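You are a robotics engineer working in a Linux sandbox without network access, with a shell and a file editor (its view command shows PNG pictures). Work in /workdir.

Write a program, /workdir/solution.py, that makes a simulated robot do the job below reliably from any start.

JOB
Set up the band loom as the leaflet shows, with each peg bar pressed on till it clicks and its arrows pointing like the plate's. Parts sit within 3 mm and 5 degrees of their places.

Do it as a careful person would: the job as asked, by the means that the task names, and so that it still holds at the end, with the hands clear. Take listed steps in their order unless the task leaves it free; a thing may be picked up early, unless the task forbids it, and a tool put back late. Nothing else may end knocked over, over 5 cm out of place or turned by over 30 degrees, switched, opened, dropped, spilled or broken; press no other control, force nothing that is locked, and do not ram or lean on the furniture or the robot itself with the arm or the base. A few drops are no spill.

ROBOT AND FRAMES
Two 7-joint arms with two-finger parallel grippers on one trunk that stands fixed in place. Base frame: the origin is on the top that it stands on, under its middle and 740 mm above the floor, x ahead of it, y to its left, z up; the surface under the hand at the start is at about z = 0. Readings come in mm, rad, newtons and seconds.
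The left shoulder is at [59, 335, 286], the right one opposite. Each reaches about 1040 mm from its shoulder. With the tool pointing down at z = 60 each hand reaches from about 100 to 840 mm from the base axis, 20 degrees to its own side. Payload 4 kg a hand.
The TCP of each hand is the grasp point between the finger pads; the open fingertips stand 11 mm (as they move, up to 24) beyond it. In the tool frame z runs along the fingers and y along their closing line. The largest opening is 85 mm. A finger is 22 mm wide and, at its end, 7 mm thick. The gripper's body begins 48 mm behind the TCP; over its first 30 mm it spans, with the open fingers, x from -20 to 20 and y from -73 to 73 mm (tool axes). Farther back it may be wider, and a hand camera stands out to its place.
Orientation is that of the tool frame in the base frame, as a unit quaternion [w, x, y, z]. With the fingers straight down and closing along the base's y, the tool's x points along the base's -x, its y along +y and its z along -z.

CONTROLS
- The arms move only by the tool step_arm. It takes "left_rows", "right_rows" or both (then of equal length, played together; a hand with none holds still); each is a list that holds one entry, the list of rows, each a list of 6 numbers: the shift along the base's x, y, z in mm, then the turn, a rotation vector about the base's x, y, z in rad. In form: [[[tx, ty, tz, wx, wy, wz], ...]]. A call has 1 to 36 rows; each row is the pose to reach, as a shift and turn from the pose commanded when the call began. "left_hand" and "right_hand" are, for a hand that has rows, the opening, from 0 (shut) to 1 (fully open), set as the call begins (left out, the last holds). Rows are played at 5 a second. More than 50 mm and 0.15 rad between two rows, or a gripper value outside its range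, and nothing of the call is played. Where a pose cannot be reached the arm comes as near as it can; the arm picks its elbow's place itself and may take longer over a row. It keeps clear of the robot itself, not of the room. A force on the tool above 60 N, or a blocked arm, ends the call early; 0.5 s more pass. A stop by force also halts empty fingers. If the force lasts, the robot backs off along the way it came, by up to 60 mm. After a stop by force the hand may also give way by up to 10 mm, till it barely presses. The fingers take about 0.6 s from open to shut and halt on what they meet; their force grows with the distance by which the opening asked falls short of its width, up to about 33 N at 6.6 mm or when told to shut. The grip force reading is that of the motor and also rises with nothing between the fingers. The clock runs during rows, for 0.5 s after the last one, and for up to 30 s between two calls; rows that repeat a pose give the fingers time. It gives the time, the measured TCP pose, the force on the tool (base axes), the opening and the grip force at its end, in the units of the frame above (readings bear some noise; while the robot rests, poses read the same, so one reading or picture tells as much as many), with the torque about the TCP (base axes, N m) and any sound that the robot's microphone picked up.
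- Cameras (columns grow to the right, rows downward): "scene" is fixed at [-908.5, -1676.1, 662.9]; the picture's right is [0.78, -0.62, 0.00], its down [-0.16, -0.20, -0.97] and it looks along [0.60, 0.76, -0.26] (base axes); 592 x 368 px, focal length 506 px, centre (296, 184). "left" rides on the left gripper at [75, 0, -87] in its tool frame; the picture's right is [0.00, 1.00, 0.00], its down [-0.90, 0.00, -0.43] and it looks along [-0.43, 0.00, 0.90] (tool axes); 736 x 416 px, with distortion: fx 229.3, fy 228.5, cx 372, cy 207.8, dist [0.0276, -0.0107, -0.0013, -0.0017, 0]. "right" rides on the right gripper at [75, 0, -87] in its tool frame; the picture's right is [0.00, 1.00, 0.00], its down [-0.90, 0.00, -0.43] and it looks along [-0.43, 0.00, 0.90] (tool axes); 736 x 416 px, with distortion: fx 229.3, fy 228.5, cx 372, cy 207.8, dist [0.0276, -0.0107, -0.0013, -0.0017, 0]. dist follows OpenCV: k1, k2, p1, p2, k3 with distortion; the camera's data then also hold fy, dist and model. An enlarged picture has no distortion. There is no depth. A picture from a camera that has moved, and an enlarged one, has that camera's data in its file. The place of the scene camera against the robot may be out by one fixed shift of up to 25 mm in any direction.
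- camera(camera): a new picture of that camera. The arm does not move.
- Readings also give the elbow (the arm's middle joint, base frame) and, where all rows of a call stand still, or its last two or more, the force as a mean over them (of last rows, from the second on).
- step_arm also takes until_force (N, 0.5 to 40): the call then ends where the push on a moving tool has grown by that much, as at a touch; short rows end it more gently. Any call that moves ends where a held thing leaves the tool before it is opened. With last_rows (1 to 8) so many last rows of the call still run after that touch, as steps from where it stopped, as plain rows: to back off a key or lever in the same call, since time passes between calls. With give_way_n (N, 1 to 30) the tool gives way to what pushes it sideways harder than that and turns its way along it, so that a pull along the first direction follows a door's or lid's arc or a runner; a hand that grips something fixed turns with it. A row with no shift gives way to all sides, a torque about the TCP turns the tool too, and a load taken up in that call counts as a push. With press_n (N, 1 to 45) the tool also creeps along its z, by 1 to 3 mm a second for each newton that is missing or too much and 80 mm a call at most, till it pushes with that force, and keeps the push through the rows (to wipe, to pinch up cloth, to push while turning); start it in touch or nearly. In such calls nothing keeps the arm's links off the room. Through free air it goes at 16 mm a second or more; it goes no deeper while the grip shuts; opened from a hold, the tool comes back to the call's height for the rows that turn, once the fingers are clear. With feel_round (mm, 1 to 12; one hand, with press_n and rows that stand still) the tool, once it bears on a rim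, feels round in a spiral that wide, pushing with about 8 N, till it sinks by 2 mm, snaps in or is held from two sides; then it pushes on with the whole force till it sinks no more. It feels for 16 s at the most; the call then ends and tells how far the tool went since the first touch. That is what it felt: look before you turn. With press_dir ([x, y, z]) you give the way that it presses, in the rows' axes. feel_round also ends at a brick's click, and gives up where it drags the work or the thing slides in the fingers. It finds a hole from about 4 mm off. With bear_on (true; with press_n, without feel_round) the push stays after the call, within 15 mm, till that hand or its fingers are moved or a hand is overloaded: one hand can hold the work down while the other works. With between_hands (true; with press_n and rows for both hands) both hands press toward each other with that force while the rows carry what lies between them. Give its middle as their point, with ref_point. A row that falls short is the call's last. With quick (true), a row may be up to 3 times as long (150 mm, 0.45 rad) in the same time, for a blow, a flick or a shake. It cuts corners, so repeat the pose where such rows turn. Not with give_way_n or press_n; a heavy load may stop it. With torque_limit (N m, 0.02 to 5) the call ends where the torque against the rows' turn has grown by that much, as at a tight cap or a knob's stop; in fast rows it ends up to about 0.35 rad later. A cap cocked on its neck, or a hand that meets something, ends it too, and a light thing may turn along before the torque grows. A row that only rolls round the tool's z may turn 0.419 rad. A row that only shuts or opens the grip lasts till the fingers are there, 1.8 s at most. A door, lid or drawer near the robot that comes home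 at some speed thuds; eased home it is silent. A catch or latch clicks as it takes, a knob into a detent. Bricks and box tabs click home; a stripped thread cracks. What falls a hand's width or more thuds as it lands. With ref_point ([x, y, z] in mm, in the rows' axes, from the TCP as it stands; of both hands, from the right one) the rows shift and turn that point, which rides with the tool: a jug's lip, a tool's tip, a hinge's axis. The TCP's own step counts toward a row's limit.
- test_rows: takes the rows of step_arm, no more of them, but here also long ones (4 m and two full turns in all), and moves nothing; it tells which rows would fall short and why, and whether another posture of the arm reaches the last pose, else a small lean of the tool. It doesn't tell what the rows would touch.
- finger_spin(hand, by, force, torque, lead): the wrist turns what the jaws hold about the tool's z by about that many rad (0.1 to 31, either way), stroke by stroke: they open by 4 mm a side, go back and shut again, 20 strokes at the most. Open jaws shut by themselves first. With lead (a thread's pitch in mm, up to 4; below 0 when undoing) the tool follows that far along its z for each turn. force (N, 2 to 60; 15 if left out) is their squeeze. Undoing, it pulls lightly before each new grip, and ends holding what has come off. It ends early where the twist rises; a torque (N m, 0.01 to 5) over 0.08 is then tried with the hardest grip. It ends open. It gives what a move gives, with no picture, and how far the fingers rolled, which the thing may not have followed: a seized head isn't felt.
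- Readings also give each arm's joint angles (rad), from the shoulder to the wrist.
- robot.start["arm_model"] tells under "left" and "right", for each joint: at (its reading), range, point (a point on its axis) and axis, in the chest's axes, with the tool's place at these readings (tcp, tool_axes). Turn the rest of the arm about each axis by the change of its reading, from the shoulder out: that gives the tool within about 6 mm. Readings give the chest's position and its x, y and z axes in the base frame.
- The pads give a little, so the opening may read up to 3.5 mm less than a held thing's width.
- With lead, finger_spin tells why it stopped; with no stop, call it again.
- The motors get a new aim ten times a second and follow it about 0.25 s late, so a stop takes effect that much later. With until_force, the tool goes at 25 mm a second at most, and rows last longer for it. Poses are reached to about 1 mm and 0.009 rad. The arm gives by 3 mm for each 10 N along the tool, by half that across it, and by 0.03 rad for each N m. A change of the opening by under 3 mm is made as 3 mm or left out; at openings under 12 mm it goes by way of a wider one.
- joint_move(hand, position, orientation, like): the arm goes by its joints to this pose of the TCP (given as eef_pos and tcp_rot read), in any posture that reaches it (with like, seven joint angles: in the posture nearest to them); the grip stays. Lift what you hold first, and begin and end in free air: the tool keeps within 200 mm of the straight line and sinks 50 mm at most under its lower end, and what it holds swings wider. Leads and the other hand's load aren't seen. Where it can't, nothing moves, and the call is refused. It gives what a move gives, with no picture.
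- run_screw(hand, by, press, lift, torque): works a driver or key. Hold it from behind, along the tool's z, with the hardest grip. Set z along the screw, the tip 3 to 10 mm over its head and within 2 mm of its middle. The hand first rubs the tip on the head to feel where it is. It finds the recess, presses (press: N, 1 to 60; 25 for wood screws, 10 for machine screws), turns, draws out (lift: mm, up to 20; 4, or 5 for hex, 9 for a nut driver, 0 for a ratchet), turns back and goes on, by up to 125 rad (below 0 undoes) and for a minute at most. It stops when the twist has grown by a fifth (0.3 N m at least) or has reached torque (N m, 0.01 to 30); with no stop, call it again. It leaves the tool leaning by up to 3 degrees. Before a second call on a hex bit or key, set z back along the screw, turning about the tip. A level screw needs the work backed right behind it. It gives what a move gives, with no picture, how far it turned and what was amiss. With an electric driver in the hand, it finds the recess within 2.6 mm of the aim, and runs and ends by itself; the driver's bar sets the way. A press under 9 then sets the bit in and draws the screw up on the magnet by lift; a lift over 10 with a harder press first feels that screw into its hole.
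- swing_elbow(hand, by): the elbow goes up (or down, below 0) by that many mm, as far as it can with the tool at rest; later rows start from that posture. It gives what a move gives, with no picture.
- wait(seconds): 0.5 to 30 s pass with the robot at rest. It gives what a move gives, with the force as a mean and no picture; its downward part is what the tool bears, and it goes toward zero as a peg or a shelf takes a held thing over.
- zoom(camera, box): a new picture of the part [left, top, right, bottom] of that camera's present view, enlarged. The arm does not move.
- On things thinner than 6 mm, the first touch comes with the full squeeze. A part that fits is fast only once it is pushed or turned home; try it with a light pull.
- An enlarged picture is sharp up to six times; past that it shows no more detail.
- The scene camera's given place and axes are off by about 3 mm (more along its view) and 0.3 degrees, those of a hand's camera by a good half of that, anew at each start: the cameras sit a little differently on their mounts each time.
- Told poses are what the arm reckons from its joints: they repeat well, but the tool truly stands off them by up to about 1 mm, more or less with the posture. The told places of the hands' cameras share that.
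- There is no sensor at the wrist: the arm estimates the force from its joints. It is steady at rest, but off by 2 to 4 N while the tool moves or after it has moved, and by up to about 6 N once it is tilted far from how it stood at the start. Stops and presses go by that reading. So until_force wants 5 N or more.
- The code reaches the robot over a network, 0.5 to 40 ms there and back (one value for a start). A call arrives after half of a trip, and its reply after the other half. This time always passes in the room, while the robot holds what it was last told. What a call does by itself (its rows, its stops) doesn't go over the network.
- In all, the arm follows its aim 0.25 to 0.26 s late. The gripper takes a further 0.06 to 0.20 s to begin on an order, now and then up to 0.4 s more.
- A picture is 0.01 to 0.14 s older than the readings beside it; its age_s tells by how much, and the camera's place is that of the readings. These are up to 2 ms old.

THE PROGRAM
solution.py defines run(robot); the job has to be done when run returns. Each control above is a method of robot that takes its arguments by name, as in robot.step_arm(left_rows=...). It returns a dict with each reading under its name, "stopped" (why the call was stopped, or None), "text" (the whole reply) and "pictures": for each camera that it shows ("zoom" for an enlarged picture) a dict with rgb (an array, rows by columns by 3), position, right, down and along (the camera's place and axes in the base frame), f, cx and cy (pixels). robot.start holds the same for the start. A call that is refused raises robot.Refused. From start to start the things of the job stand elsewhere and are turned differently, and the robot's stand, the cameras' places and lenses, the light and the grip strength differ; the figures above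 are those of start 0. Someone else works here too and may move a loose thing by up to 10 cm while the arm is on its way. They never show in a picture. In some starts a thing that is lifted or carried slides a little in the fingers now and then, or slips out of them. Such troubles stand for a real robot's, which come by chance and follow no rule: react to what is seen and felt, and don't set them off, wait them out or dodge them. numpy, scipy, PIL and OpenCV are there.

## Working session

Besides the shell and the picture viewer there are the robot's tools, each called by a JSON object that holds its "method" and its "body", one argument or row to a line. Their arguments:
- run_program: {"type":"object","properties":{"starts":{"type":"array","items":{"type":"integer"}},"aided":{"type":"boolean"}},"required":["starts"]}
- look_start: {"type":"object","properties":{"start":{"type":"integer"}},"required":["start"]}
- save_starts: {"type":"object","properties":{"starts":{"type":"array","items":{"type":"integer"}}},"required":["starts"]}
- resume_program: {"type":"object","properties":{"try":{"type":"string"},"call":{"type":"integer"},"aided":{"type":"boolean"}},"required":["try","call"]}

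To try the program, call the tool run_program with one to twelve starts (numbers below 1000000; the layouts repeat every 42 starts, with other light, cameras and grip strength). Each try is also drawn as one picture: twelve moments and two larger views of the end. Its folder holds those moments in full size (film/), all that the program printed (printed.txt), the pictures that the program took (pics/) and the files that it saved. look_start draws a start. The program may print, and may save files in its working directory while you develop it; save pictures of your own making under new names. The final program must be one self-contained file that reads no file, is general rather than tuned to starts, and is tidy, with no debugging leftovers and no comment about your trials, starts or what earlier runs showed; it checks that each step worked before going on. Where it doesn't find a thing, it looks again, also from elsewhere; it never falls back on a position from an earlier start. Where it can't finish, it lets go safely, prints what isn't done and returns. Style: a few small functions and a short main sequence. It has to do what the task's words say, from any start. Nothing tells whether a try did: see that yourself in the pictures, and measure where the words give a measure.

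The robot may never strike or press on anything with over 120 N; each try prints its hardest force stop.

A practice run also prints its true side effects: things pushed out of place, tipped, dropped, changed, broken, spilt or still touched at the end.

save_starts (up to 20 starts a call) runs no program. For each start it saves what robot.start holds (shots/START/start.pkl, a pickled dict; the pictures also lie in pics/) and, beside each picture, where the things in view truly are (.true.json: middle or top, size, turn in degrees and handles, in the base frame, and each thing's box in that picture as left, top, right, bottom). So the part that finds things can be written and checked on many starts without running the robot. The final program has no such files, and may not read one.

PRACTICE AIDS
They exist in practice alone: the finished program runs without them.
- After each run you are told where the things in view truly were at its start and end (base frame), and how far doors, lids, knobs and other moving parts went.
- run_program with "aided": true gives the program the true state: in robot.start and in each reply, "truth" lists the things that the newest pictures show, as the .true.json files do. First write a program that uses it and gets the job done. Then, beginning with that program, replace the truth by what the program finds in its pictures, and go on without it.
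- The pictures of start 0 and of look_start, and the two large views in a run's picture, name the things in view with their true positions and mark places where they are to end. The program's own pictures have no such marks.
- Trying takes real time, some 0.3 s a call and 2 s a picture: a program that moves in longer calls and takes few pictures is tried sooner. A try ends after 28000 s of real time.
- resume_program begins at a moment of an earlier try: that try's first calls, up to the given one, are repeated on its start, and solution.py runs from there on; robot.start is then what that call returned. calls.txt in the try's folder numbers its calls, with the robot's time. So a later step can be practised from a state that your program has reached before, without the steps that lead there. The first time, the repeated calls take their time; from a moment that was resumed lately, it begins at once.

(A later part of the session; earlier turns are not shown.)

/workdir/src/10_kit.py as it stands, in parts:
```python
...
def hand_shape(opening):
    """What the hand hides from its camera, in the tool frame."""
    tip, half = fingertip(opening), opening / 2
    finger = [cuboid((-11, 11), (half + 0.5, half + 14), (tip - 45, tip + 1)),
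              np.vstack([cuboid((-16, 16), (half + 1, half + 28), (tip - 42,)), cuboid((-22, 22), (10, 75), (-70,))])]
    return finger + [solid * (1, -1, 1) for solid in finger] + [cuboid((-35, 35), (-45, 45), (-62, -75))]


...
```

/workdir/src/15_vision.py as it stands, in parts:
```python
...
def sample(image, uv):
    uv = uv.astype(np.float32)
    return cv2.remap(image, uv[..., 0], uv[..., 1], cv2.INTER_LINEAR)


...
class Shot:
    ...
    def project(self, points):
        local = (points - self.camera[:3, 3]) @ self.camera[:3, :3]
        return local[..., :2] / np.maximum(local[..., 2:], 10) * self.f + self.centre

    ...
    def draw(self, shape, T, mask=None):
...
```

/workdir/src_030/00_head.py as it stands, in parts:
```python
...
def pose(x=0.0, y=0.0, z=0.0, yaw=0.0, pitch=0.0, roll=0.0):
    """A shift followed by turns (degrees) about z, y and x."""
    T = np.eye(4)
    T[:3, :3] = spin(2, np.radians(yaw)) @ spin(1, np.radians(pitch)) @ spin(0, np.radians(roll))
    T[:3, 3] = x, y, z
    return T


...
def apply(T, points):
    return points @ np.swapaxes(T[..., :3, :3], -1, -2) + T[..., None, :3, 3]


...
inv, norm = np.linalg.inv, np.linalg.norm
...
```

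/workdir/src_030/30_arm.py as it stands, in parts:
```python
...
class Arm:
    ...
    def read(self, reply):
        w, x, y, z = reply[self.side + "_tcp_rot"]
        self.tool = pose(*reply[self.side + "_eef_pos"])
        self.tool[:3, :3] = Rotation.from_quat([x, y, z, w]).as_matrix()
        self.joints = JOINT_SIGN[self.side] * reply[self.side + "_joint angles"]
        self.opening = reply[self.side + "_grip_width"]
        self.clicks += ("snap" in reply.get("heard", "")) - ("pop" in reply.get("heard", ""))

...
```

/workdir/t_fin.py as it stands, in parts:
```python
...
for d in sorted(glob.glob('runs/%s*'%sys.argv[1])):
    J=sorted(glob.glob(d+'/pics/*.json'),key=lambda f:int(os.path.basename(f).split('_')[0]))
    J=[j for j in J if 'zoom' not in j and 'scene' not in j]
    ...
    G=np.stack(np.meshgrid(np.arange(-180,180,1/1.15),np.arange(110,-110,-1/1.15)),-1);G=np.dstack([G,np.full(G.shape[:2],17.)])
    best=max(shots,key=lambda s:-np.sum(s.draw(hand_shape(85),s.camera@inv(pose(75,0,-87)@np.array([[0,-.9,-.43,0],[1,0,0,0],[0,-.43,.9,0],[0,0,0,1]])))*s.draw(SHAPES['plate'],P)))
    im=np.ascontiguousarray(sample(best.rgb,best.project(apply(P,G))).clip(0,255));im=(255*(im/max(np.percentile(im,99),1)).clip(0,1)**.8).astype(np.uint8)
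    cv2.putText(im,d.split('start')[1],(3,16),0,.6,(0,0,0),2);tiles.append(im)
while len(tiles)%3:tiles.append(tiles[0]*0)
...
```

View /workdir/v/fin_033.png

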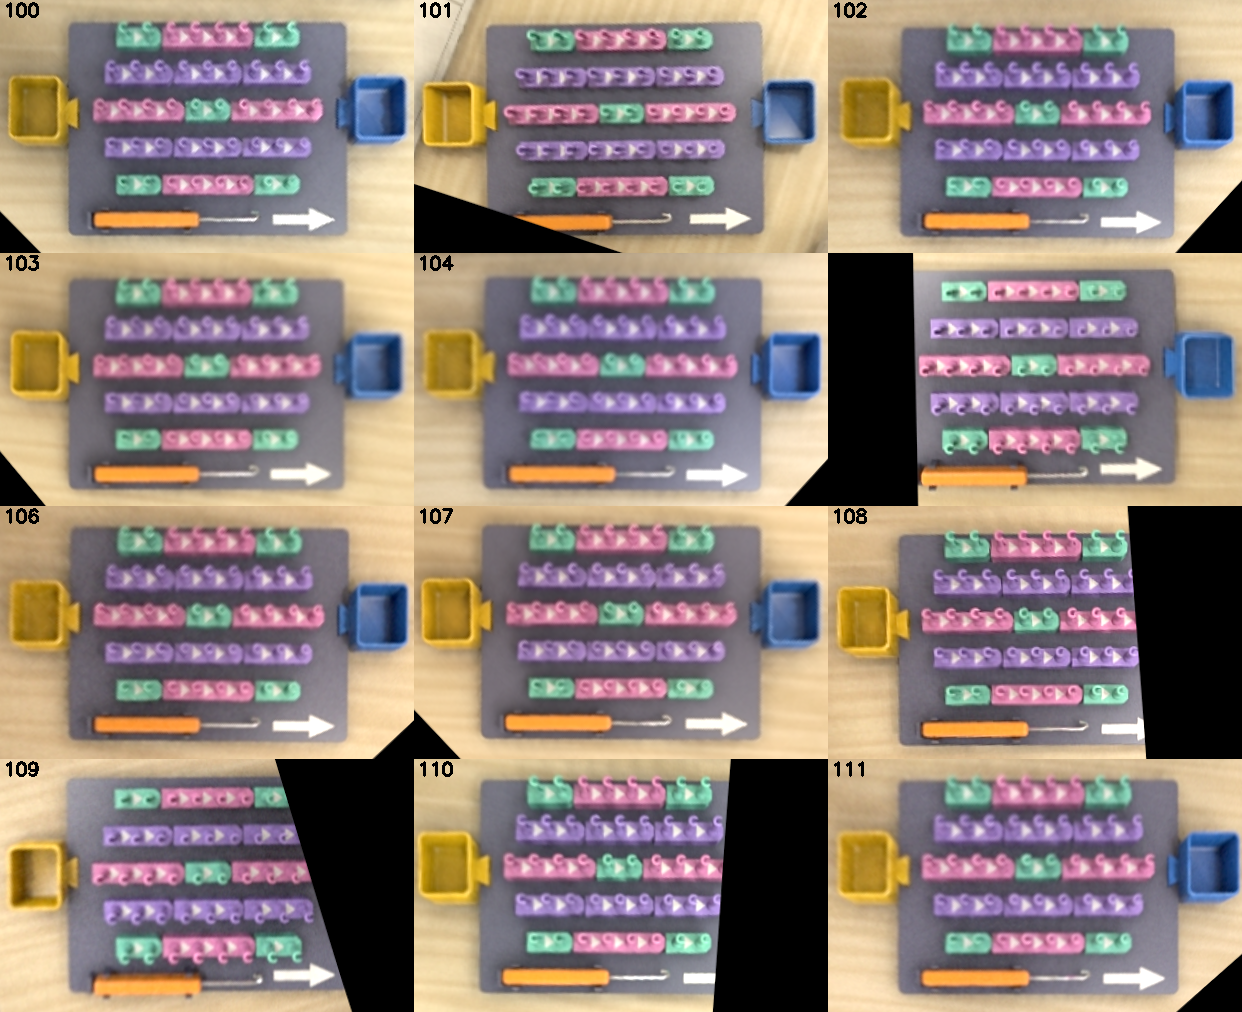

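```bash
cd /workdir && python3 - <<'EOF'
s=open('t_fin.py').read()
a=s.index("    best=max(");b=s.index("    cv2.putText")
s=s[:a]+'''    im=np.zeros(G.shape,np.float32)
    def good(s):
        s.draw(hand_shape(85),s.camera@inv(pose(75,0,-87)@np.array([[0,-.9,-.43,0],[1,0,0,0],[0,-.43,.9,0],[0,0,0,1]])),s.hidden)
        return sample(1-s.hidden,s.project(apply(P,G)))>0
    for ok,s in sorted([(good(s),s) for s in shots],key=lambda a:a[0].sum()):im[ok]=sample(s.rgb,s.project(apply(P,G)))[ok]
    im=(255*(im/max(np.percentile(im,99),1)).clip(0,1)**.8).astype(np.uint8)
'''+s[b:]
s=s.replace("    J=sorted(","    if d.split('start')[1] not in dict(a.split(':') for a in sys.argv[2:]):continue\n    J=sorted(")
open('t_fin.py','w').write(s)
EOF
python3 t_fin.py 033 101:304,277,-162 105:345,-86,89 108:364,-43,-94 109:375,18,73 110:378,34,-86
cat > t_meas.py <<'EOF'
import sys,numpy as np
for l in sys.stdin:
    n,*v=l.split();v=np.array(v,float).reshape(-1,3);(x,y,a),out=v[0],[];c,s=np.cos(np.radians(a)),np.sin(np.radians(a))
    for (px,py,pa),(gx,gy,ga) in zip(v[1:],((-141.6,13,180),(141.6,13,0),(-26,-80.5,0))):
        dx,dy=px-x,py-y;out.append('%.1fmm/%d°'%(np.hypot(c*dx+s*dy-gx,-s*dx+c*dy-gy),abs((pa-a-ga+180)%360-180)))
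    print(n,*out)
EOF
python3 t_meas.py <<'EOF'
100 372 48 -90 384 191 90 386 -94 -90 291 73 -90
101 304 277 -162 442 309 19 174 221 -162 305 362 -161
102 377 53 -92 396 194 88 384 -89 -92 297 81 -92
103 347 127 -85 349 269 94 372 -13 -85 265 145 -85
104 386 -56 -92 404 86 88 393 -198 -92 306 -28 -92
105 345 -86 89 330 -228 -91 333 55 89 425 -112 89
106 365 -49 -88 374 93 92 383 -191 -88 284 -26 -88
107 307 135 -89 318 277 92 322 -7 -89 226 160 -89
108 364 -43 -94 386 97 86 369 -185 -93 285 -13 -94
109 375 18 73 323 -114 -106 402 158 73 445 -29 74
110 378 34 -86 381 177 95 401 -106 -86 296 55 -86
111 392 121 -86 396 262 94 416 -19 -86 310 141 -86
EOF
```

```text
100 1.7mm/0° 1.1mm/0° 1.1mm/0°
101 0.9mm/1° 0.7mm/0° 1.2mm/1°
102 1.1mm/0° 1.1mm/0° 0.9mm/0°
103 1.4mm/1° 0.3mm/0° 1.0mm/0°
104 0.9mm/0° 1.1mm/0° 0.9mm/0°
105 0.8mm/0° 1.7mm/0° 1.4mm/0°
106 1.0mm/0° 0.9mm/0° 0.4mm/0°
107 0.5mm/1° 0.8mm/0° 0.4mm/0°
108 0.9mm/0° 1.9mm/1° 1.6mm/0°
109 1.9mm/1° 2.1mm/0° 1.5mm/1°
110 0.8mm/1° 0.4mm/0° 0.7mm/0°
111 1.5mm/0° 1.2mm/0° 0.3mm/0°
```

View /workdir/v/fin_033.png

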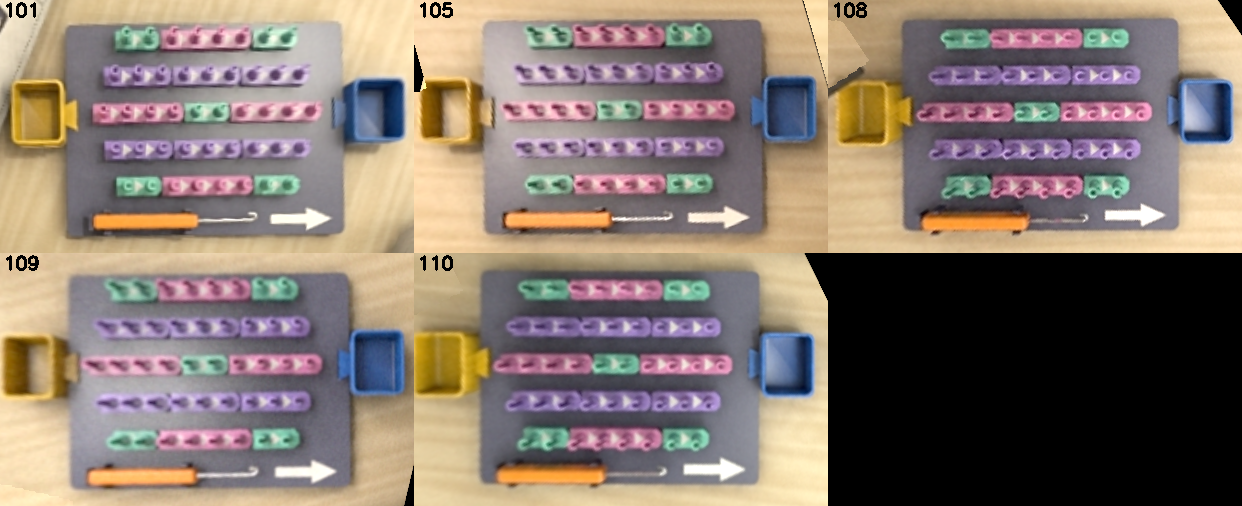

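```bash
cd /workdir && cmp solution.py final_v1.py
```

```text
(no output)
```

{"method": "run_program", "body": {
  "starts": [112,113,114,115,116,117,118,119,120,121,122,123]
}}

```text
start 112: the program ran to its end; ended at 801 s after 561 calls; force stops 0; side effects: none; picture: runs/034_start112/film.png
truly, at the start (base frame, mm): loom plate middle [348.0, 41.0, 11.0], turned 85.0 degrees; band cup middle [568.0, 345.0, 13.0], turned 7.0 degrees; band cup middle [138.0, -258.0, 13.0], turned 93.0 degrees; band hook middle [498.0, -72.0, 7.0], turned -98.0 degrees; short peg bar middle [438.0, -130.0, 8.0], turned -59.0 degrees; long peg bar middle [421.0, -206.0, 8.0], turned 38.0 degrees; short peg bar middle [328.0, -362.0, 8.0], turned -149.0 degrees; medium peg bar middle [533.0, -257.0, 8.0], turned -136.0 degrees; medium peg bar middle [235.0, -285.0, 8.0], turned 33.0 degrees; medium peg bar middle [481.0, 468.0, 8.0], turned -6.0 degrees; long peg bar middle [306.0, -271.0, 8.0], turned 79.0 degrees; short peg bar middle [115.0, -157.0, 8.0], turned -58.0 degrees; long peg bar middle [348.0, 419.0, 8.0], turned 47.0 degrees; medium peg bar middle [198.0, 178.0, 8.0], turned -66.0 degrees; medium peg bar middle [36.0, 166.0, 8.0], turned -13.0 degrees; medium peg bar middle [146.0, -14.0, 8.0], turned 148.0 degrees
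truly, at the end (base frame, mm): loom plate middle [344.0, 40.0, 11.0], turned 85.0 degrees; band cup middle [318.0, -100.0, 13.0], turned -97.0 degrees; band cup middle [343.0, 182.0, 13.0], turned 85.0 degrees; band hook middle [422.0, 7.0, 19.0], turned 85.0 degrees; short peg bar middle [262.0, -13.0, 22.0], turned 85.0 degrees; long peg bar middle [267.0, 47.0, 22.0], turned 84.0 degrees; short peg bar middle [390.0, -24.0, 22.0], turned 85.0 degrees; medium peg bar middle [363.0, 38.0, 22.0], turned 85.0 degrees; medium peg bar middle [358.0, -21.0, 22.0], turned 85.0 degrees; medium peg bar middle [368.0, 98.0, 22.0], turned 85.0 degrees; long peg bar middle [336.0, 101.0, 22.0], turned 85.0 degrees; short peg bar middle [400.0, 95.0, 22.0], turned 85.0 degrees; long peg bar middle [395.0, 36.0, 22.0], turned 85.0 degrees; medium peg bar middle [294.0, -16.0, 22.0], turned 85.0 degrees; medium peg bar middle [304.0, 104.0, 22.0], turned 85.0 degrees; medium peg bar middle [299.0, 44.0, 22.0], turned 85.0 degrees
The loom is set up.

start 113: the program ran to its end; ended at 848 s after 587 calls; force stops 0; side effects: none; picture: runs/034_start113/film.png
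truly, at the start (base frame, mm): loom plate middle [375.0, 250.0, 11.0], turned -90.0 degrees; band cup middle [331.0, 77.0, 13.0], turned 175.0 degrees; band hook middle [195.0, 196.0, 7.0], turned -131.0 degrees; short peg bar middle [510.0, -11.0, 8.0], turned -160.0 degrees; long peg bar middle [192.0, 41.0, 8.0], turned -12.0 degrees; short peg bar middle [401.0, 34.0, 8.0], turned 43.0 degrees; medium peg bar middle [118.0, -93.0, 8.0], turned 106.0 degrees; medium peg bar middle [225.0, -31.0, 8.0], turned -105.0 degrees; long peg bar middle [283.0, -17.0, 8.0], turned -93.0 degrees; short peg bar middle [469.0, -121.0, 8.0], turned -60.0 degrees; long peg bar middle [328.0, 504.0, 8.0], turned 32.0 degrees; medium peg bar middle [136.0, 425.0, 8.0], turned 118.0 degrees; medium peg bar middle [334.0, 423.0, 8.0], turned 97.0 degrees; medium peg bar middle [387.0, 647.0, 8.0], turned -149.0 degrees; short peg bar middle [174.0, 330.0, 8.0], turned -67.0 degrees; long peg bar middle [264.0, 422.0, 8.0], turned 9.0 degrees
truly, at the end (base frame, mm): loom plate middle [374.0, 247.0, 11.0], turned -91.0 degrees; band cup middle [389.0, 389.0, 13.0], turned 89.0 degrees; band cup middle [385.0, 106.0, 13.0], turned -91.0 degrees; band hook middle [293.0, 274.0, 19.0], turned -91.0 degrees; short peg bar middle [450.0, 186.0, 22.0], turned -91.0 degrees; long peg bar middle [386.0, 187.0, 22.0], turned -91.0 degrees; short peg bar middle [451.0, 306.0, 22.0], turned -91.0 degrees; medium peg bar middle [354.0, 187.0, 22.0], turned -91.0 degrees; medium peg bar middle [418.0, 186.0, 22.0], turned -91.0 degrees; medium peg bar middle [355.0, 307.0, 22.0], turned -91.0 degrees; long peg bar middle [323.0, 248.0, 22.0], turned -91.0 degrees; short peg bar middle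 [387.0, 247.0, 22.0], turned -91.0 degrees; long peg bar middle [451.0, 246.0, 22.0], turned -91.0 degrees; medium peg bar middle [419.0, 246.0, 22.0], turned -91.0 degrees; medium peg bar middle [419.0, 306.0, 22.0], turned -91.0 degrees; medium peg bar middle [355.0, 247.0, 22.0], turned -91.0 degrees
Setback: the grip missed
The loom is set up.

start 114: the program ran to its end; ended at 1011 s after 680 calls; force stops 0; side effects: none; picture: runs/034_start114/film.png
truly, at the start (base frame, mm): loom plate middle [372.0, 140.0, 11.0], turned 92.0 degrees; band cup middle [315.0, 546.0, 13.0], turned -127.0 degrees; band cup middle [462.0, -48.0, 13.0], turned 4.0 degrees; band hook middle [179.0, 260.0, 7.0], turned 118.0 degrees; short peg bar middle [266.0, -147.0, 8.0], turned 1.0 degrees; long peg bar middle [232.0, -68.0, 8.0], turned -140.0 degrees; short peg bar middle [594.0, -84.0, 8.0], turned -43.0 degrees; medium peg bar middle [147.0, 83.0, 8.0], turned 172.0 degrees; medium peg bar middle [368.0, -81.0, 8.0], turned 159.0 degrees; long peg bar middle [363.0, -161.0, 8.0], turned -122.0 degrees; short peg bar middle [298.0, -236.0, 8.0], turned 10.0 degrees; long peg bar middle [371.0, 376.0, 8.0], turned 34.0 degrees; medium peg bar middle [396.0, 462.0, 8.0], turned 78.0 degrees; medium peg bar middle [46.0, 442.0, 8.0], turned 177.0 degrees; medium peg bar middle [432.0, 571.0, 8.0], turned -63.0 degrees; short peg bar middle [259.0, 426.0, 8.0], turned -118.0 degrees
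truly, at the end (base frame, mm): loom plate middle [369.0, 139.0, 11.0], turned 92.0 degrees; band cup middle [361.0, -3.0, 13.0], turned -87.0 degrees; band cup middle [352.0, 281.0, 13.0], turned 91.0 degrees; band hook middle [451.0, 118.0, 19.0], turned 92.0 degrees; short peg bar middle [290.0, 197.0, 22.0], turned 92.0 degrees; long peg bar middle [358.0, 79.0, 22.0], turned 92.0 degrees; short peg bar middle [356.0, 139.0, 22.0], turned 92.0 degrees; medium peg bar middle [324.0, 138.0, 22.0], turned 92.0 degrees; medium peg bar middle [326.0, 78.0, 22.0], turned 92.0 degrees; medium peg bar middle [388.0, 140.0, 22.0], turned 92.0 degrees; long peg bar middle [354.0, 199.0, 22.0], turned 92.0 degrees; short peg bar middle [422.0, 81.0, 22.0], turned 92.0 degrees; long peg bar middle [292.0, 137.0, 22.0], turned 92.0 degrees; medium peg bar middle [322.0, 198.0, 22.0], turned 92.0 degrees; medium peg bar middle [386.0, 200.0, 22.0], turned 92.0 degrees; medium peg bar middle [390.0, 80.0, 22.0], turned 92.0 degrees
Setback: stopped in row 12 (left hand): the held thing left the tool
Setback: stopped in row 20 (left hand): the held thing left the tool
Setback: the part has slid in the fingers
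Setback: stopped in row 6 (left hand): the held thing left the tool
The loom is set up.

start 115: the program ran to its end; ended at 842 s after 589 calls; force stops 0; side effects: none; picture: runs/034_start115/film.png
truly, at the start (base frame, mm): loom plate middle [395.0, 51.0, 11.0], turned -90.0 degrees; band cup middle [380.0, 420.0, 13.0], turned 121.0 degrees; band cup middle [231.0, 23.0, 13.0], turned 74.0 degrees; band hook middle [74.0, 185.0, 7.0], turned 104.0 degrees; short peg bar middle [234.0, -240.0, 8.0], turned 94.0 degrees; long peg bar middle [242.0, -91.0, 8.0], turned -76.0 degrees; short peg bar middle [357.0, -150.0, 8.0], turned -39.0 degrees; medium peg bar middle [474.0, -169.0, 8.0], turned -139.0 degrees; medium peg bar middle [494.0, 416.0, 8.0], turned 126.0 degrees; long peg bar middle [377.0, -225.0, 8.0], turned 135.0 degrees; short peg bar middle [347.0, -305.0, 8.0], turned -152.0 degrees; long peg bar middle [282.0, 483.0, 8.0], turned -133.0 degrees; medium peg bar middle [356.0, 261.0, 8.0], turned -32.0 degrees; medium peg bar middle [469.0, 242.0, 8.0], turned 156.0 degrees; medium peg bar middle [153.0, 20.0, 8.0], turned -120.0 degrees; short peg bar middle [259.0, 393.0, 8.0], turned 9.0 degrees
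truly, at the end (base frame, mm): loom plate middle [389.0, 54.0, 11.0], turned -91.0 degrees; band cup middle [404.0, 196.0, 13.0], turned 89.0 degrees; band cup middle [400.0, -88.0, 13.0], turned -91.0 degrees; band hook middle [309.0, 81.0, 19.0], turned -91.0 degrees; short peg bar middle [402.0, 54.0, 22.0], turned -91.0 degrees; long peg bar middle [466.0, 53.0, 22.0], turned -91.0 degrees; short peg bar middle [467.0, 113.0, 22.0], turned -91.0 degrees; medium peg bar middle [370.0, 55.0, 22.0], turned -91.0 degrees; medium peg bar middle [433.0, -6.0, 22.0], turned -91.0 degrees; medium peg bar middle [371.0, 115.0, 22.0], turned -91.0 degrees; long peg bar middle [401.0, -6.0, 22.0], turned -91.0 degrees; short peg bar middle [339.0, 115.0, 22.0], turned -90.0 degrees; long peg bar middle [338.0, 55.0, 22.0], turned -91.0 degrees; medium peg bar middle [434.0, 53.0, 22.0], turned -91.0 degrees; medium peg bar middle [435.0, 113.0, 22.0], turned -91.0 degrees; medium peg bar middle [369.0, -5.0, 22.0], turned -91.0 degrees
Setback: the part has slid in the fingers
The loom is set up.

start 116: the program ran to its end; ended at 842 s after 600 calls; force stops 0; side effects: none; picture: runs/034_start116/film.png
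truly, at the start (base frame, mm): loom plate middle [392.0, -61.0, 11.0], turned -92.0 degrees; band cup middle [458.0, 177.0, 13.0], turned 80.0 degrees; band cup middle [391.0, -380.0, 13.0], turned -3.0 degrees; band hook middle [85.0, -78.0, 7.0], turned -91.0 degrees; long peg bar middle [274.0, -305.0, 8.0], turned 137.0 degrees; short peg bar middle [241.0, -434.0, 8.0], turned -9.0 degrees; medium peg bar middle [190.0, -120.0, 8.0], turned 54.0 degrees; medium peg bar middle [242.0, 102.0, 8.0], turned 44.0 degrees; long peg bar middle [149.0, -413.0, 8.0], turned -146.0 degrees; short peg bar middle [526.0, -400.0, 8.0], turned 26.0 degrees; long peg bar middle [203.0, -1.0, 8.0], turned 118.0 degrees; medium peg bar middle [351.0, 349.0, 8.0], turned 5.0 degrees; medium peg bar middle [385.0, 251.0, 8.0], turned 7.0 degrees; medium peg bar middle [320.0, 189.0, 8.0], turned 177.0 degrees; short peg bar middle [126.0, 99.0, 8.0], turned 45.0 degrees; long peg bar middle [179.0, 197.0, 8.0], turned 52.0 degrees
truly, at the end (base frame, mm): loom plate middle [386.0, -62.0, 11.0], turned -92.0 degrees; band cup middle [404.0, 78.0, 13.0], turned 88.0 degrees; band cup middle [393.0, -205.0, 13.0], turned -93.0 degrees; band hook middle [306.0, -35.0, 19.0], turned -92.0 degrees; short peg bar middle [333.0, -121.0, 22.0], turned -92.0 degrees; long peg bar middle [401.0, -3.0, 22.0], turned -92.0 degrees; short peg bar middle [337.0, -1.0, 22.0], turned -92.0 degrees; medium peg bar middle [433.0, -4.0, 22.0], turned -92.0 degrees; medium peg bar middle [369.0, -2.0, 22.0], turned -92.0 degrees; medium peg bar middle [431.0, -64.0, 22.0], turned -92.0 degrees; long peg bar middle [335.0, -61.0, 22.0], turned -92.0 degrees; short peg bar middle [399.0, -63.0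, 22.0], turned -92.0 degrees; long peg bar middle [463.0, -65.0, 22.0], turned -92.0 degrees; medium peg bar middle [365.0, -122.0, 22.0], turned -92.0 degrees; medium peg bar middle [367.0, -62.0, 22.0], turned -92.0 degrees; medium peg bar middle [428.0, -124.0, 22.0], turned -92.0 degrees
Setback: the grip missed
The loom is set up.

start 117: the program ran to its end; ended at 848 s after 576 calls; force stops 0; side effects: none; picture: runs/034_start117/film.png
truly, at the start (base frame, mm): loom plate middle [394.0, 208.0, 11.0], turned -93.0 degrees; band cup middle [251.0, 520.0, 13.0], turned -169.0 degrees; band cup middle [325.0, -145.0, 13.0], turned -170.0 degrees; band hook middle [227.0, 62.0, 7.0], turned 104.0 degrees; short peg bar middle [393.0, -94.0, 8.0], turned -87.0 degrees; long peg bar middle [478.0, -110.0, 8.0], turned 42.0 degrees; short peg bar middle [226.0, -89.0, 8.0], turned 30.0 degrees; medium peg bar middle [375.0, 4.0, 8.0], turned -45.0 degrees; medium peg bar middle [595.0, -42.0, 8.0], turned -139.0 degrees; medium peg bar middle [307.0, 448.0, 8.0], turned 8.0 degrees; long peg bar middle [446.0, -14.0, 8.0], turned -84.0 degrees; long peg bar middle [101.0, 627.0, 8.0], turned -115.0 degrees; medium peg bar middle [220.0, 331.0, 8.0], turned -57.0 degrees; medium peg bar middle [340.0, 577.0, 8.0], turned 147.0 degrees; medium peg bar middle [495.0, 587.0, 8.0], turned -71.0 degrees; short peg bar middle [273.0, 674.0, 8.0], turned 141.0 degrees
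truly, at the end (base frame, mm): loom plate middle [389.0, 206.0, 11.0], turned -93.0 degrees; band cup middle [411.0, 347.0, 13.0], turned 86.0 degrees; band cup middle [394.0, 63.0, 13.0], turned -93.0 degrees; band hook middle [310.0, 235.0, 19.0], turned -93.0 degrees; short peg bar middle [463.0, 141.0, 22.0], turned -93.0 degrees; long peg bar middle [399.0, 145.0, 22.0], turned -93.0 degrees; short peg bar middle [402.0, 205.0, 22.0], turned -94.0 degrees; medium peg bar middle [438.0, 263.0, 22.0], turned -93.0 degrees; medium peg bar middle [431.0, 143.0, 22.0], turned -93.0 degrees; medium peg bar middle [434.0, 203.0, 22.0], turned -93.0 degrees; long peg bar middle [466.0, 201.0, 22.0], turned -93.0 degrees; short peg bar middle [470.0, 261.0, 22.0], turned -93.0 degrees; long peg bar middle [338.0, 209.0, 22.0], turned -93.0 degrees; medium peg bar middle [367.0, 147.0, 22.0], turned -93.0 degrees; medium peg bar middle [374.0, 267.0, 22.0], turned -93.0 degrees; medium peg bar middle [370.0, 207.0, 22.0], turned -93.0 degrees
Setback: stopped in row 13 (left hand): the held thing left the tool
The loom is set up.

start 118: the program ran to its end; ended at 834 s after 590 calls; force stops 0; side effects: none; picture: runs/034_start118/film.png
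truly, at the start (base frame, mm): loom plate middle [325.0, -100.0, 11.0], turned -90.0 degrees; band cup middle [342.0, 99.0, 13.0], turned 29.0 degrees; band cup middle [389.0, -286.0, 13.0], turned 50.0 degrees; band hook middle [160.0, -4.0, 7.0], turned 46.0 degrees; short peg bar middle [447.0, -391.0, 8.0], turned 30.0 degrees; long peg bar middle [89.0, -121.0, 8.0], turned 31.0 degrees; short peg bar middle [146.0, -457.0, 8.0], turned 22.0 degrees; medium peg bar middle [347.0, -417.0, 8.0], turned -80.0 degrees; medium peg bar middle [192.0, -278.0, 8.0], turned 161.0 degrees; medium peg bar middle [274.0, 262.0, 8.0], turned -94.0 degrees; long peg bar middle [271.0, -432.0, 8.0], turned 73.0 degrees; short peg bar middle [567.0, -418.0, 8.0], turned -28.0 degrees; long peg bar middle [207.0, 176.0, 8.0], turned 177.0 degrees; medium peg bar middle [135.0, 317.0, 8.0], turned 86.0 degrees; medium peg bar middle [420.0, 209.0, 8.0], turned -63.0 degrees; long peg bar middle [360.0, 228.0, 8.0], turned 89.0 degrees
truly, at the end (base frame, mm): loom plate middle [323.0, -99.0, 11.0], turned -91.0 degrees; band cup middle [337.0, 44.0, 13.0], turned 90.0 degrees; band cup middle [334.0, -241.0, 13.0], turned -92.0 degrees; band hook middle [242.0, -72.0, 19.0], turned -90.0 degrees; short peg bar middle [399.0, -159.0, 22.0], turned -91.0 degrees; long peg bar middle [400.0, -99.0, 22.0], turned -90.0 degrees; short peg bar middle [336.0, -99.0, 22.0], turned -91.0 degrees; medium peg bar middle [303.0, -158.0, 22.0], turned -90.0 degrees; medium peg bar middle [368.0, -39.0, 22.0], turned -91.0 degrees; medium peg bar middle [367.0, -159.0, 22.0], turned -91.0 degrees; long peg bar middle [272.0, -98.0, 22.0], turned -91.0 degrees; short peg bar middle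 [272.0, -38.0, 22.0], turned -91.0 degrees; long peg bar middle [336.0, -39.0, 22.0], turned -90.0 degrees; medium peg bar middle [304.0, -98.0, 22.0], turned -90.0 degrees; medium peg bar middle [368.0, -99.0, 22.0], turned -91.0 degrees; medium peg bar middle [304.0, -38.0, 22.0], turned -91.0 degrees
The loom is set up.

start 119: the program ran to its end; ended at 857 s after 582 calls; force stops 0; side effects: none; picture: runs/034_start119/film.png
truly, at the start (base frame, mm): loom plate middle [414.0, 133.0, 11.0], turned -86.0 degrees; band cup middle [308.0, 617.0, 13.0], turned -32.0 degrees; band cup middle [341.0, -79.0, 13.0], turned 31.0 degrees; band hook middle [254.0, 152.0, 7.0], turned -104.0 degrees; short peg bar middle [279.0, -213.0, 8.0], turned 112.0 degrees; long peg bar middle [95.0, 50.0, 8.0], turned 87.0 degrees; short peg bar middle [216.0, -161.0, 8.0], turned 6.0 degrees; medium peg bar middle [510.0, -225.0, 8.0], turned -17.0 degrees; medium peg bar middle [400.0, -191.0, 8.0], turned -8.0 degrees; medium peg bar middle [343.0, 321.0, 8.0], turned 112.0 degrees; long peg bar middle [230.0, -45.0, 8.0], turned -92.0 degrees; short peg bar middle [422.0, -59.0, 8.0], turned 165.0 degrees; long peg bar middle [527.0, 432.0, 8.0], turned -79.0 degrees; medium peg bar middle [265.0, 452.0, 8.0], turned 167.0 degrees; medium peg bar middle [184.0, 273.0, 8.0], turned -8.0 degrees; medium peg bar middle [382.0, 405.0, 8.0], turned -146.0 degrees
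truly, at the end (base frame, mm): loom plate middle [409.0, 134.0, 11.0], turned -86.0 degrees; band cup middle [412.0, 276.0, 13.0], turned 95.0 degrees; band cup middle [432.0, -7.0, 13.0], turned -86.0 degrees; band hook middle [327.0, 154.0, 19.0], turned -86.0 degrees; short peg bar middle [362.0, 71.0, 22.0], turned -87.0 degrees; long peg bar middle [426.0, 75.0, 22.0], turned -86.0 degrees; short peg bar middle [422.0, 135.0, 22.0], turned -86.0 degrees; medium peg bar middle [394.0, 73.0, 22.0], turned -86.0 degrees; medium peg bar middle [386.0, 193.0, 22.0], turned -86.0 degrees; medium peg bar middle [450.0, 197.0, 22.0], turned -86.0 degrees; long peg bar middle [486.0, 139.0, 22.0], turned -86.0 degrees; short peg bar middle [490.0, 79.0, 22.0], turned -86.0 degrees; long peg bar middle [418.0, 195.0, 22.0], turned -86.0 degrees; medium peg bar middle [390.0, 133.0, 22.0], turned -86.0 degrees; medium peg bar middle [454.0, 137.0, 22.0], turned -86.0 degrees; medium peg bar middle [458.0, 77.0, 22.0], turned -87.0 degrees
The loom is set up.

start 120: the program ran to its end; ended at 1002 s after 661 calls; force stops 0; side effects: none; picture: runs/034_start120/film.png
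truly, at the start (base frame, mm): loom plate middle [324.0, 12.0, 11.0], turned -88.0 degrees; band cup middle [500.0, 298.0, 13.0], turned -16.0 degrees; band cup middle [114.0, -111.0, 13.0], turned -42.0 degrees; band hook middle [194.0, -12.0, 7.0], turned -88.0 degrees; short peg bar middle [425.0, -376.0, 8.0], turned 89.0 degrees; long peg bar middle [462.0, -7.0, 8.0], turned -89.0 degrees; short peg bar middle [289.0, -330.0, 8.0], turned -71.0 degrees; medium peg bar middle [378.0, -172.0, 8.0], turned -59.0 degrees; medium peg bar middle [294.0, 319.0, 8.0], turned -33.0 degrees; long peg bar middle [113.0, -12.0, 8.0], turned 168.0 degrees; short peg bar middle [166.0, -363.0, 8.0], turned -10.0 degrees; long peg bar middle [290.0, 208.0, 8.0], turned -58.0 degrees; medium peg bar middle [374.0, 266.0, 8.0], turned -172.0 degrees; medium peg bar middle [82.0, 235.0, 8.0], turned -155.0 degrees; medium peg bar middle [49.0, 424.0, 8.0], turned -152.0 degrees; short peg bar middle [394.0, 204.0, 8.0], turned -2.0 degrees
truly, at the end (base frame, mm): loom plate middle [319.0, 11.0, 11.0], turned -89.0 degrees; band cup middle [329.0, 153.0, 13.0], turned 91.0 degrees; band cup middle [334.0, -130.0, 13.0], turned -90.0 degrees; band hook middle [237.0, 34.0, 19.0], turned -89.0 degrees; short peg bar middle [267.0, 70.0, 22.0], turned -89.0 degrees; long peg bar middle [396.0, 13.0, 22.0], turned -89.0 degrees; short peg bar middle [332.0, 12.0, 22.0], turned -89.0 degrees; medium peg bar middle [363.0, 72.0, 22.0], turned -89.0 degrees; medium peg bar middle [299.0, 71.0, 22.0], turned -89.0 degrees; medium peg bar middle [365.0, -48.0, 22.0], turned -89.0 degrees; long peg bar middle [333.0, -48.0, 22.0], turned -89.0 degrees; short peg bar middle [269.0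, -50.0, 22.0], turned -89.0 degrees; long peg bar middle [331.0, 72.0, 22.0], turned -89.0 degrees; medium peg bar middle [364.0, 12.0, 22.0], turned -89.0 degrees; medium peg bar middle [300.0, 11.0, 22.0], turned -89.0 degrees; medium peg bar middle [301.0, -49.0, 22.0], turned -89.0 degrees
Setback: the part is not where it was
The loom is set up.

start 121: the program ran to its end; ended at 1031 s after 727 calls; force stops 0; side effects: none; picture: runs/034_start121/film.png
truly, at the start (base frame, mm): loom plate middle [325.0, 0.0, 11.0], turned -90.0 degrees; band cup middle [507.0, 305.0, 13.0], turned 145.0 degrees; band cup middle [322.0, -224.0, 13.0], turned -135.0 degrees; band hook middle [454.0, -44.0, 7.0], turned -90.0 degrees; short peg bar middle [124.0, -56.0, 8.0], turned -153.0 degrees; long peg bar middle [141.0, 31.0, 8.0], turned -85.0 degrees; short peg bar middle [394.0, -364.0, 8.0], turned 140.0 degrees; medium peg bar middle [16.0, -230.0, 8.0], turned -102.0 degrees; medium peg bar middle [226.0, -297.0, 8.0], turned 63.0 degrees; medium peg bar middle [170.0, 454.0, 8.0], turned 117.0 degrees; long peg bar middle [137.0, -407.0, 8.0], turned -72.0 degrees; long peg bar middle [383.0, 438.0, 8.0], turned 64.0 degrees; medium peg bar middle [159.0, 292.0, 8.0], turned -138.0 degrees; medium peg bar middle [206.0, 189.0, 8.0], turned 82.0 degrees; medium peg bar middle [100.0, 180.0, 8.0], turned -148.0 degrees; short peg bar middle [163.0, 113.0, 8.0], turned 124.0 degrees
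truly, at the end (base frame, mm): loom plate middle [319.0, 1.0, 11.0], turned -90.0 degrees; band cup middle [334.0, 142.0, 13.0], turned 90.0 degrees; band cup middle [331.0, -141.0, 13.0], turned -91.0 degrees; band hook middle [239.0, 27.0, 19.0], turned -90.0 degrees; short peg bar middle [268.0, -59.0, 22.0], turned -91.0 degrees; long peg bar middle [332.0, -59.0, 22.0], turned -90.0 degrees; short peg bar middle [269.0, 61.0, 22.0], turned -90.0 degrees; medium peg bar middle [364.0, -60.0, 22.0], turned -91.0 degrees; medium peg bar middle [364.0, 0.0, 22.0], turned -90.0 degrees; medium peg bar middle [300.0, -59.0, 22.0], turned -90.0 degrees; long peg bar middle [268.0, 1.0, 22.0], turned -90.0 degrees; short peg bar middle [396.0, -60.0, 22.0], turned -90.0 degrees; long peg bar middle [333.0, 61.0, 22.0], turned -90.0 degrees; medium peg bar middle [300.0, 1.0, 22.0], turned -90.0 degrees; medium peg bar middle [365.0, 60.0, 22.0], turned -90.0 degrees; medium peg bar middle [301.0, 61.0, 22.0], turned -90.0 degrees
Setback: stopped in row 5 (right hand): the held thing left the tool
Setback: stopped in row 6 (left hand): the held thing left the tool
Setback: stopped in row 6 (left hand): the held thing left the tool
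Setback: the part is not seen in its place
The loom is set up.

start 122: the program ran to its end; ended at 874 s after 607 calls; force stops 0; side effects: none; picture: runs/034_start122/film.png
truly, at the start (base frame, mm): loom plate middle [397.0, -70.0, 11.0], turned -88.0 degrees; band cup middle [324.0, 170.0, 13.0], turned 16.0 degrees; band cup middle [248.0, -342.0, 13.0], turned -79.0 degrees; band hook middle [218.0, -108.0, 7.0], turned -99.0 degrees; short peg bar middle [434.0, -377.0, 8.0], turned -98.0 degrees; short peg bar middle [478.0, -280.0, 8.0], turned 9.0 degrees; medium peg bar middle [595.0, -279.0, 8.0], turned 162.0 degrees; medium peg bar middle [254.0, -257.0, 8.0], turned 121.0 degrees; medium peg bar middle [455.0, 210.0, 8.0], turned -42.0 degrees; long peg bar middle [363.0, -304.0, 8.0], turned 140.0 degrees; short peg bar middle [299.0, -445.0, 8.0], turned -13.0 degrees; long peg bar middle [199.0, 286.0, 8.0], turned -53.0 degrees; medium peg bar middle [460.0, 339.0, 8.0], turned 23.0 degrees; medium peg bar middle [239.0, 9.0, 8.0], turned 162.0 degrees; medium peg bar middle [294.0, 312.0, 8.0], turned 118.0 degrees; short peg bar middle [457.0, 123.0, 8.0], turned 41.0 degrees
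truly, at the end (base frame, mm): loom plate middle [393.0, -70.0, 11.0], turned -89.0 degrees; band cup middle [403.0, 72.0, 13.0], turned 91.0 degrees; band cup middle [409.0, -210.0, 13.0], turned -89.0 degrees; band hook middle [312.0, -46.0, 19.0], turned -89.0 degrees; short peg bar middle [340.0, -11.0, 22.0], turned -89.0 degrees; long peg bar middle [404.0, -9.0, 22.0], turned -88.0 degrees; short peg bar middle [406.0, -69.0, 22.0], turned -88.0 degrees; medium peg bar middle [375.0, -130.0, 22.0], turned -89.0 degrees; medium peg bar middle [438.0, -69.0, 22.0], turned -89.0 degrees; medium peg bar middle [439.0, -129.0, 22.0], turned -89.0 degrees; long peg bar middle [470.0, -68.0, 22.0], turned -89.0 degrees; short peg bar middle [343.0, -131.0, 22.0], turned -89.0 degrees; long peg bar middle [342.0, -71.0, 22.0], turned -88.0 degrees; medium peg bar middle [374.0, -70.0, 22.0], turned -89.0 degrees; medium peg bar middle [436.0, -9.0, 22.0], turned -89.0 degrees; medium peg bar middle [372.0, -10.0, 22.0], turned -89.0 degrees
Setback: the part is not where it was
The loom is set up.

start 123: the program ran to its end; ended at 891 s after 614 calls; force stops 0; side effects: none; picture: runs/034_start123/film.png
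truly, at the start (base frame, mm): loom plate middle [375.0, 349.0, 11.0], turned -91.0 degrees; band cup middle [390.0, 685.0, 13.0], turned 89.0 degrees; band cup middle [203.0, 202.0, 13.0], turned 41.0 degrees; band hook middle [387.0, 521.0, 7.0], turned 12.0 degrees; short peg bar middle [324.0, 187.0, 8.0], turned 167.0 degrees; long peg bar middle [95.0, 216.0, 8.0], turned -46.0 degrees; short peg bar middle [95.0, 83.0, 8.0], turned -48.0 degrees; medium peg bar middle [625.0, 17.0, 8.0], turned -45.0 degrees; medium peg bar middle [424.0, 68.0, 8.0], turned 95.0 degrees; medium peg bar middle [494.0, 609.0, 8.0], turned 35.0 degrees; long peg bar middle [325.0, 121.0, 8.0], turned -156.0 degrees; short peg bar middle [166.0, 353.0, 8.0], turned -114.0 degrees; long peg bar middle [82.0, 628.0, 8.0], turned -84.0 degrees; medium peg bar middle [411.0, 766.0, 8.0], turned 138.0 degrees; medium peg bar middle [299.0, 589.0, 8.0], turned 162.0 degrees; short peg bar middle [188.0, 641.0, 8.0], turned 64.0 degrees
truly, at the end (base frame, mm): loom plate middle [388.0, 349.0, 11.0], turned -91.0 degrees; band cup middle [403.0, 490.0, 13.0], turned 89.0 degrees; band cup middle [398.0, 207.0, 13.0], turned -92.0 degrees; band hook middle [308.0, 376.0, 19.0], turned -91.0 degrees; short peg bar middle [466.0, 408.0, 22.0], turned -91.0 degrees; long peg bar middle [402.0, 409.0, 22.0], turned -91.0 degrees; short peg bar middle [336.0, 290.0, 22.0], turned -91.0 degrees; medium peg bar middle [370.0, 409.0, 22.0], turned -91.0 degrees; medium peg bar middle [433.0, 348.0, 22.0], turned -91.0 degrees; medium peg bar middle [432.0, 288.0, 22.0], turned -91.0 degrees; long peg bar middle [465.0, 348.0, 22.0], turned -91.0 degrees; short peg bar middle [338.0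, 410.0, 22.0], turned -91.0 degrees; long peg bar middle [400.0, 289.0, 22.0], turned -91.0 degrees; medium peg bar middle [369.0, 349.0, 22.0], turned -91.0 degrees; medium peg bar middle [434.0, 408.0, 22.0], turned -91.0 degrees; medium peg bar middle [368.0, 289.0, 22.0], turned -91.0 degrees
The loom is set up.
```

```bash
cd /workdir; cat > /tmp/m34 <<'EOF'
112 344 40 85 318 -100 -97 343 182 85 422 7 85
113 374 247 -91 389 389 89 385 106 -91 293 274 -91
114 369 139 92 361 -3 -87 352 281 91 451 118 92
115 389 54 -91 404 196 89 400 -88 -91 309 81 -91
116 386 -62 -92 404 78 88 393 -205 -93 306 -35 -92
117 389 206 -93 411 347 86 394 63 -93 310 235 -93
118 323 -99 -91 337 44 90 334 -241 -92 242 -72 -90
119 409 134 -86 412 276 95 432 -7 -86 327 154 -86
120 319 11 -89 329 153 91 334 -130 -90 237 34 -89
121 319 1 -90 334 142 90 331 -141 -91 239 27 -90
122 393 -70 -89 403 72 91 409 -210 -89 312 -46 -89
123 388 349 -91 403 490 89 398 207 -92 308 376 -91
EOF
python3 t_meas.py < /tmp/m34; python3 t_fin.py 034 $(awk '{print $1":"$2","$3","$4}' /tmp/m34); cat runs/03[34]*/printed.txt | sed 's/stopped in row.*: //' | sort | uniq -c
```

```text
112 0.7mm/2° 0.4mm/0° 0.1mm/0°
113 0.8mm/0° 0.9mm/0° 1.0mm/0°
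114 0.1mm/1° 1.3mm/1° 2.3mm/0°
115 0.8mm/0° 0.5mm/0° 0.4mm/0°
116 1.1mm/0° 1.5mm/1° 1.9mm/0°
117 1.6mm/1° 1.1mm/0° 1.2mm/0°
118 2.2mm/1° 0.5mm/1° 1.0mm/1°
119 0.2mm/1° 0.7mm/0° 0.3mm/0°
120 0.6mm/0° 0.6mm/1° 1.9mm/0°
121 2.1mm/0° 1.1mm/1° 0.5mm/0°
122 0.6mm/0° 1.5mm/0° 0.6mm/0°
123 0.6mm/0° 0.6mm/1° 0.4mm/0°
      4 Setback: the grip missed
     14 Setback: the held thing left the tool
      1 Setback: the part does not go in
      6 Setback: the part has slid in the fingers
      1 Setback: the part is not seen in its place
      6 Setback: the part is not where it was
     24 The loom is set up.
```

View /workdir/v/fin_034.png

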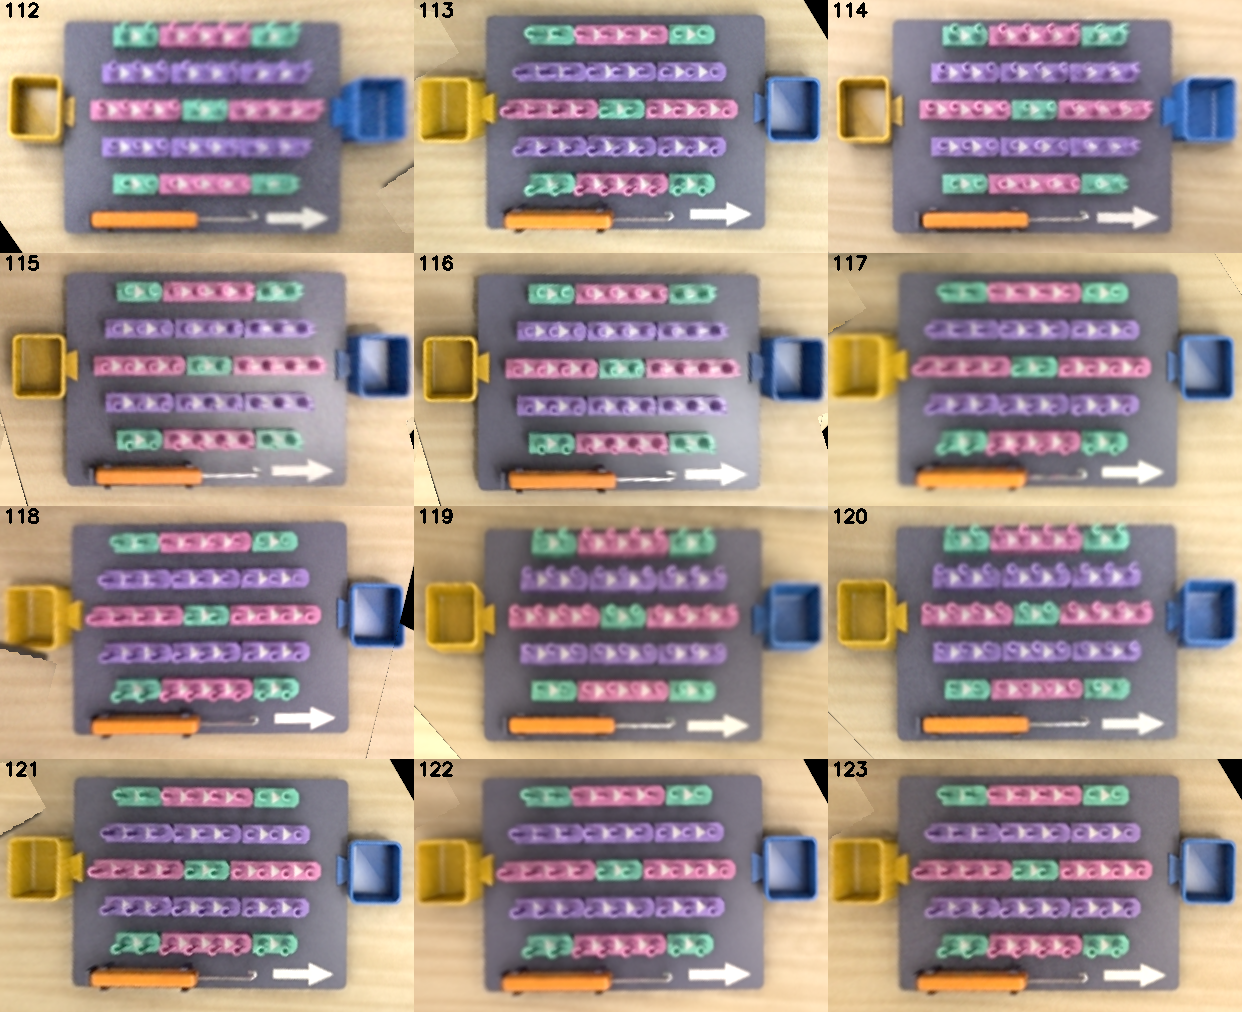

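```bash
cd /workdir && cmp solution.py final_v1.py
```

```text
(no output)
```

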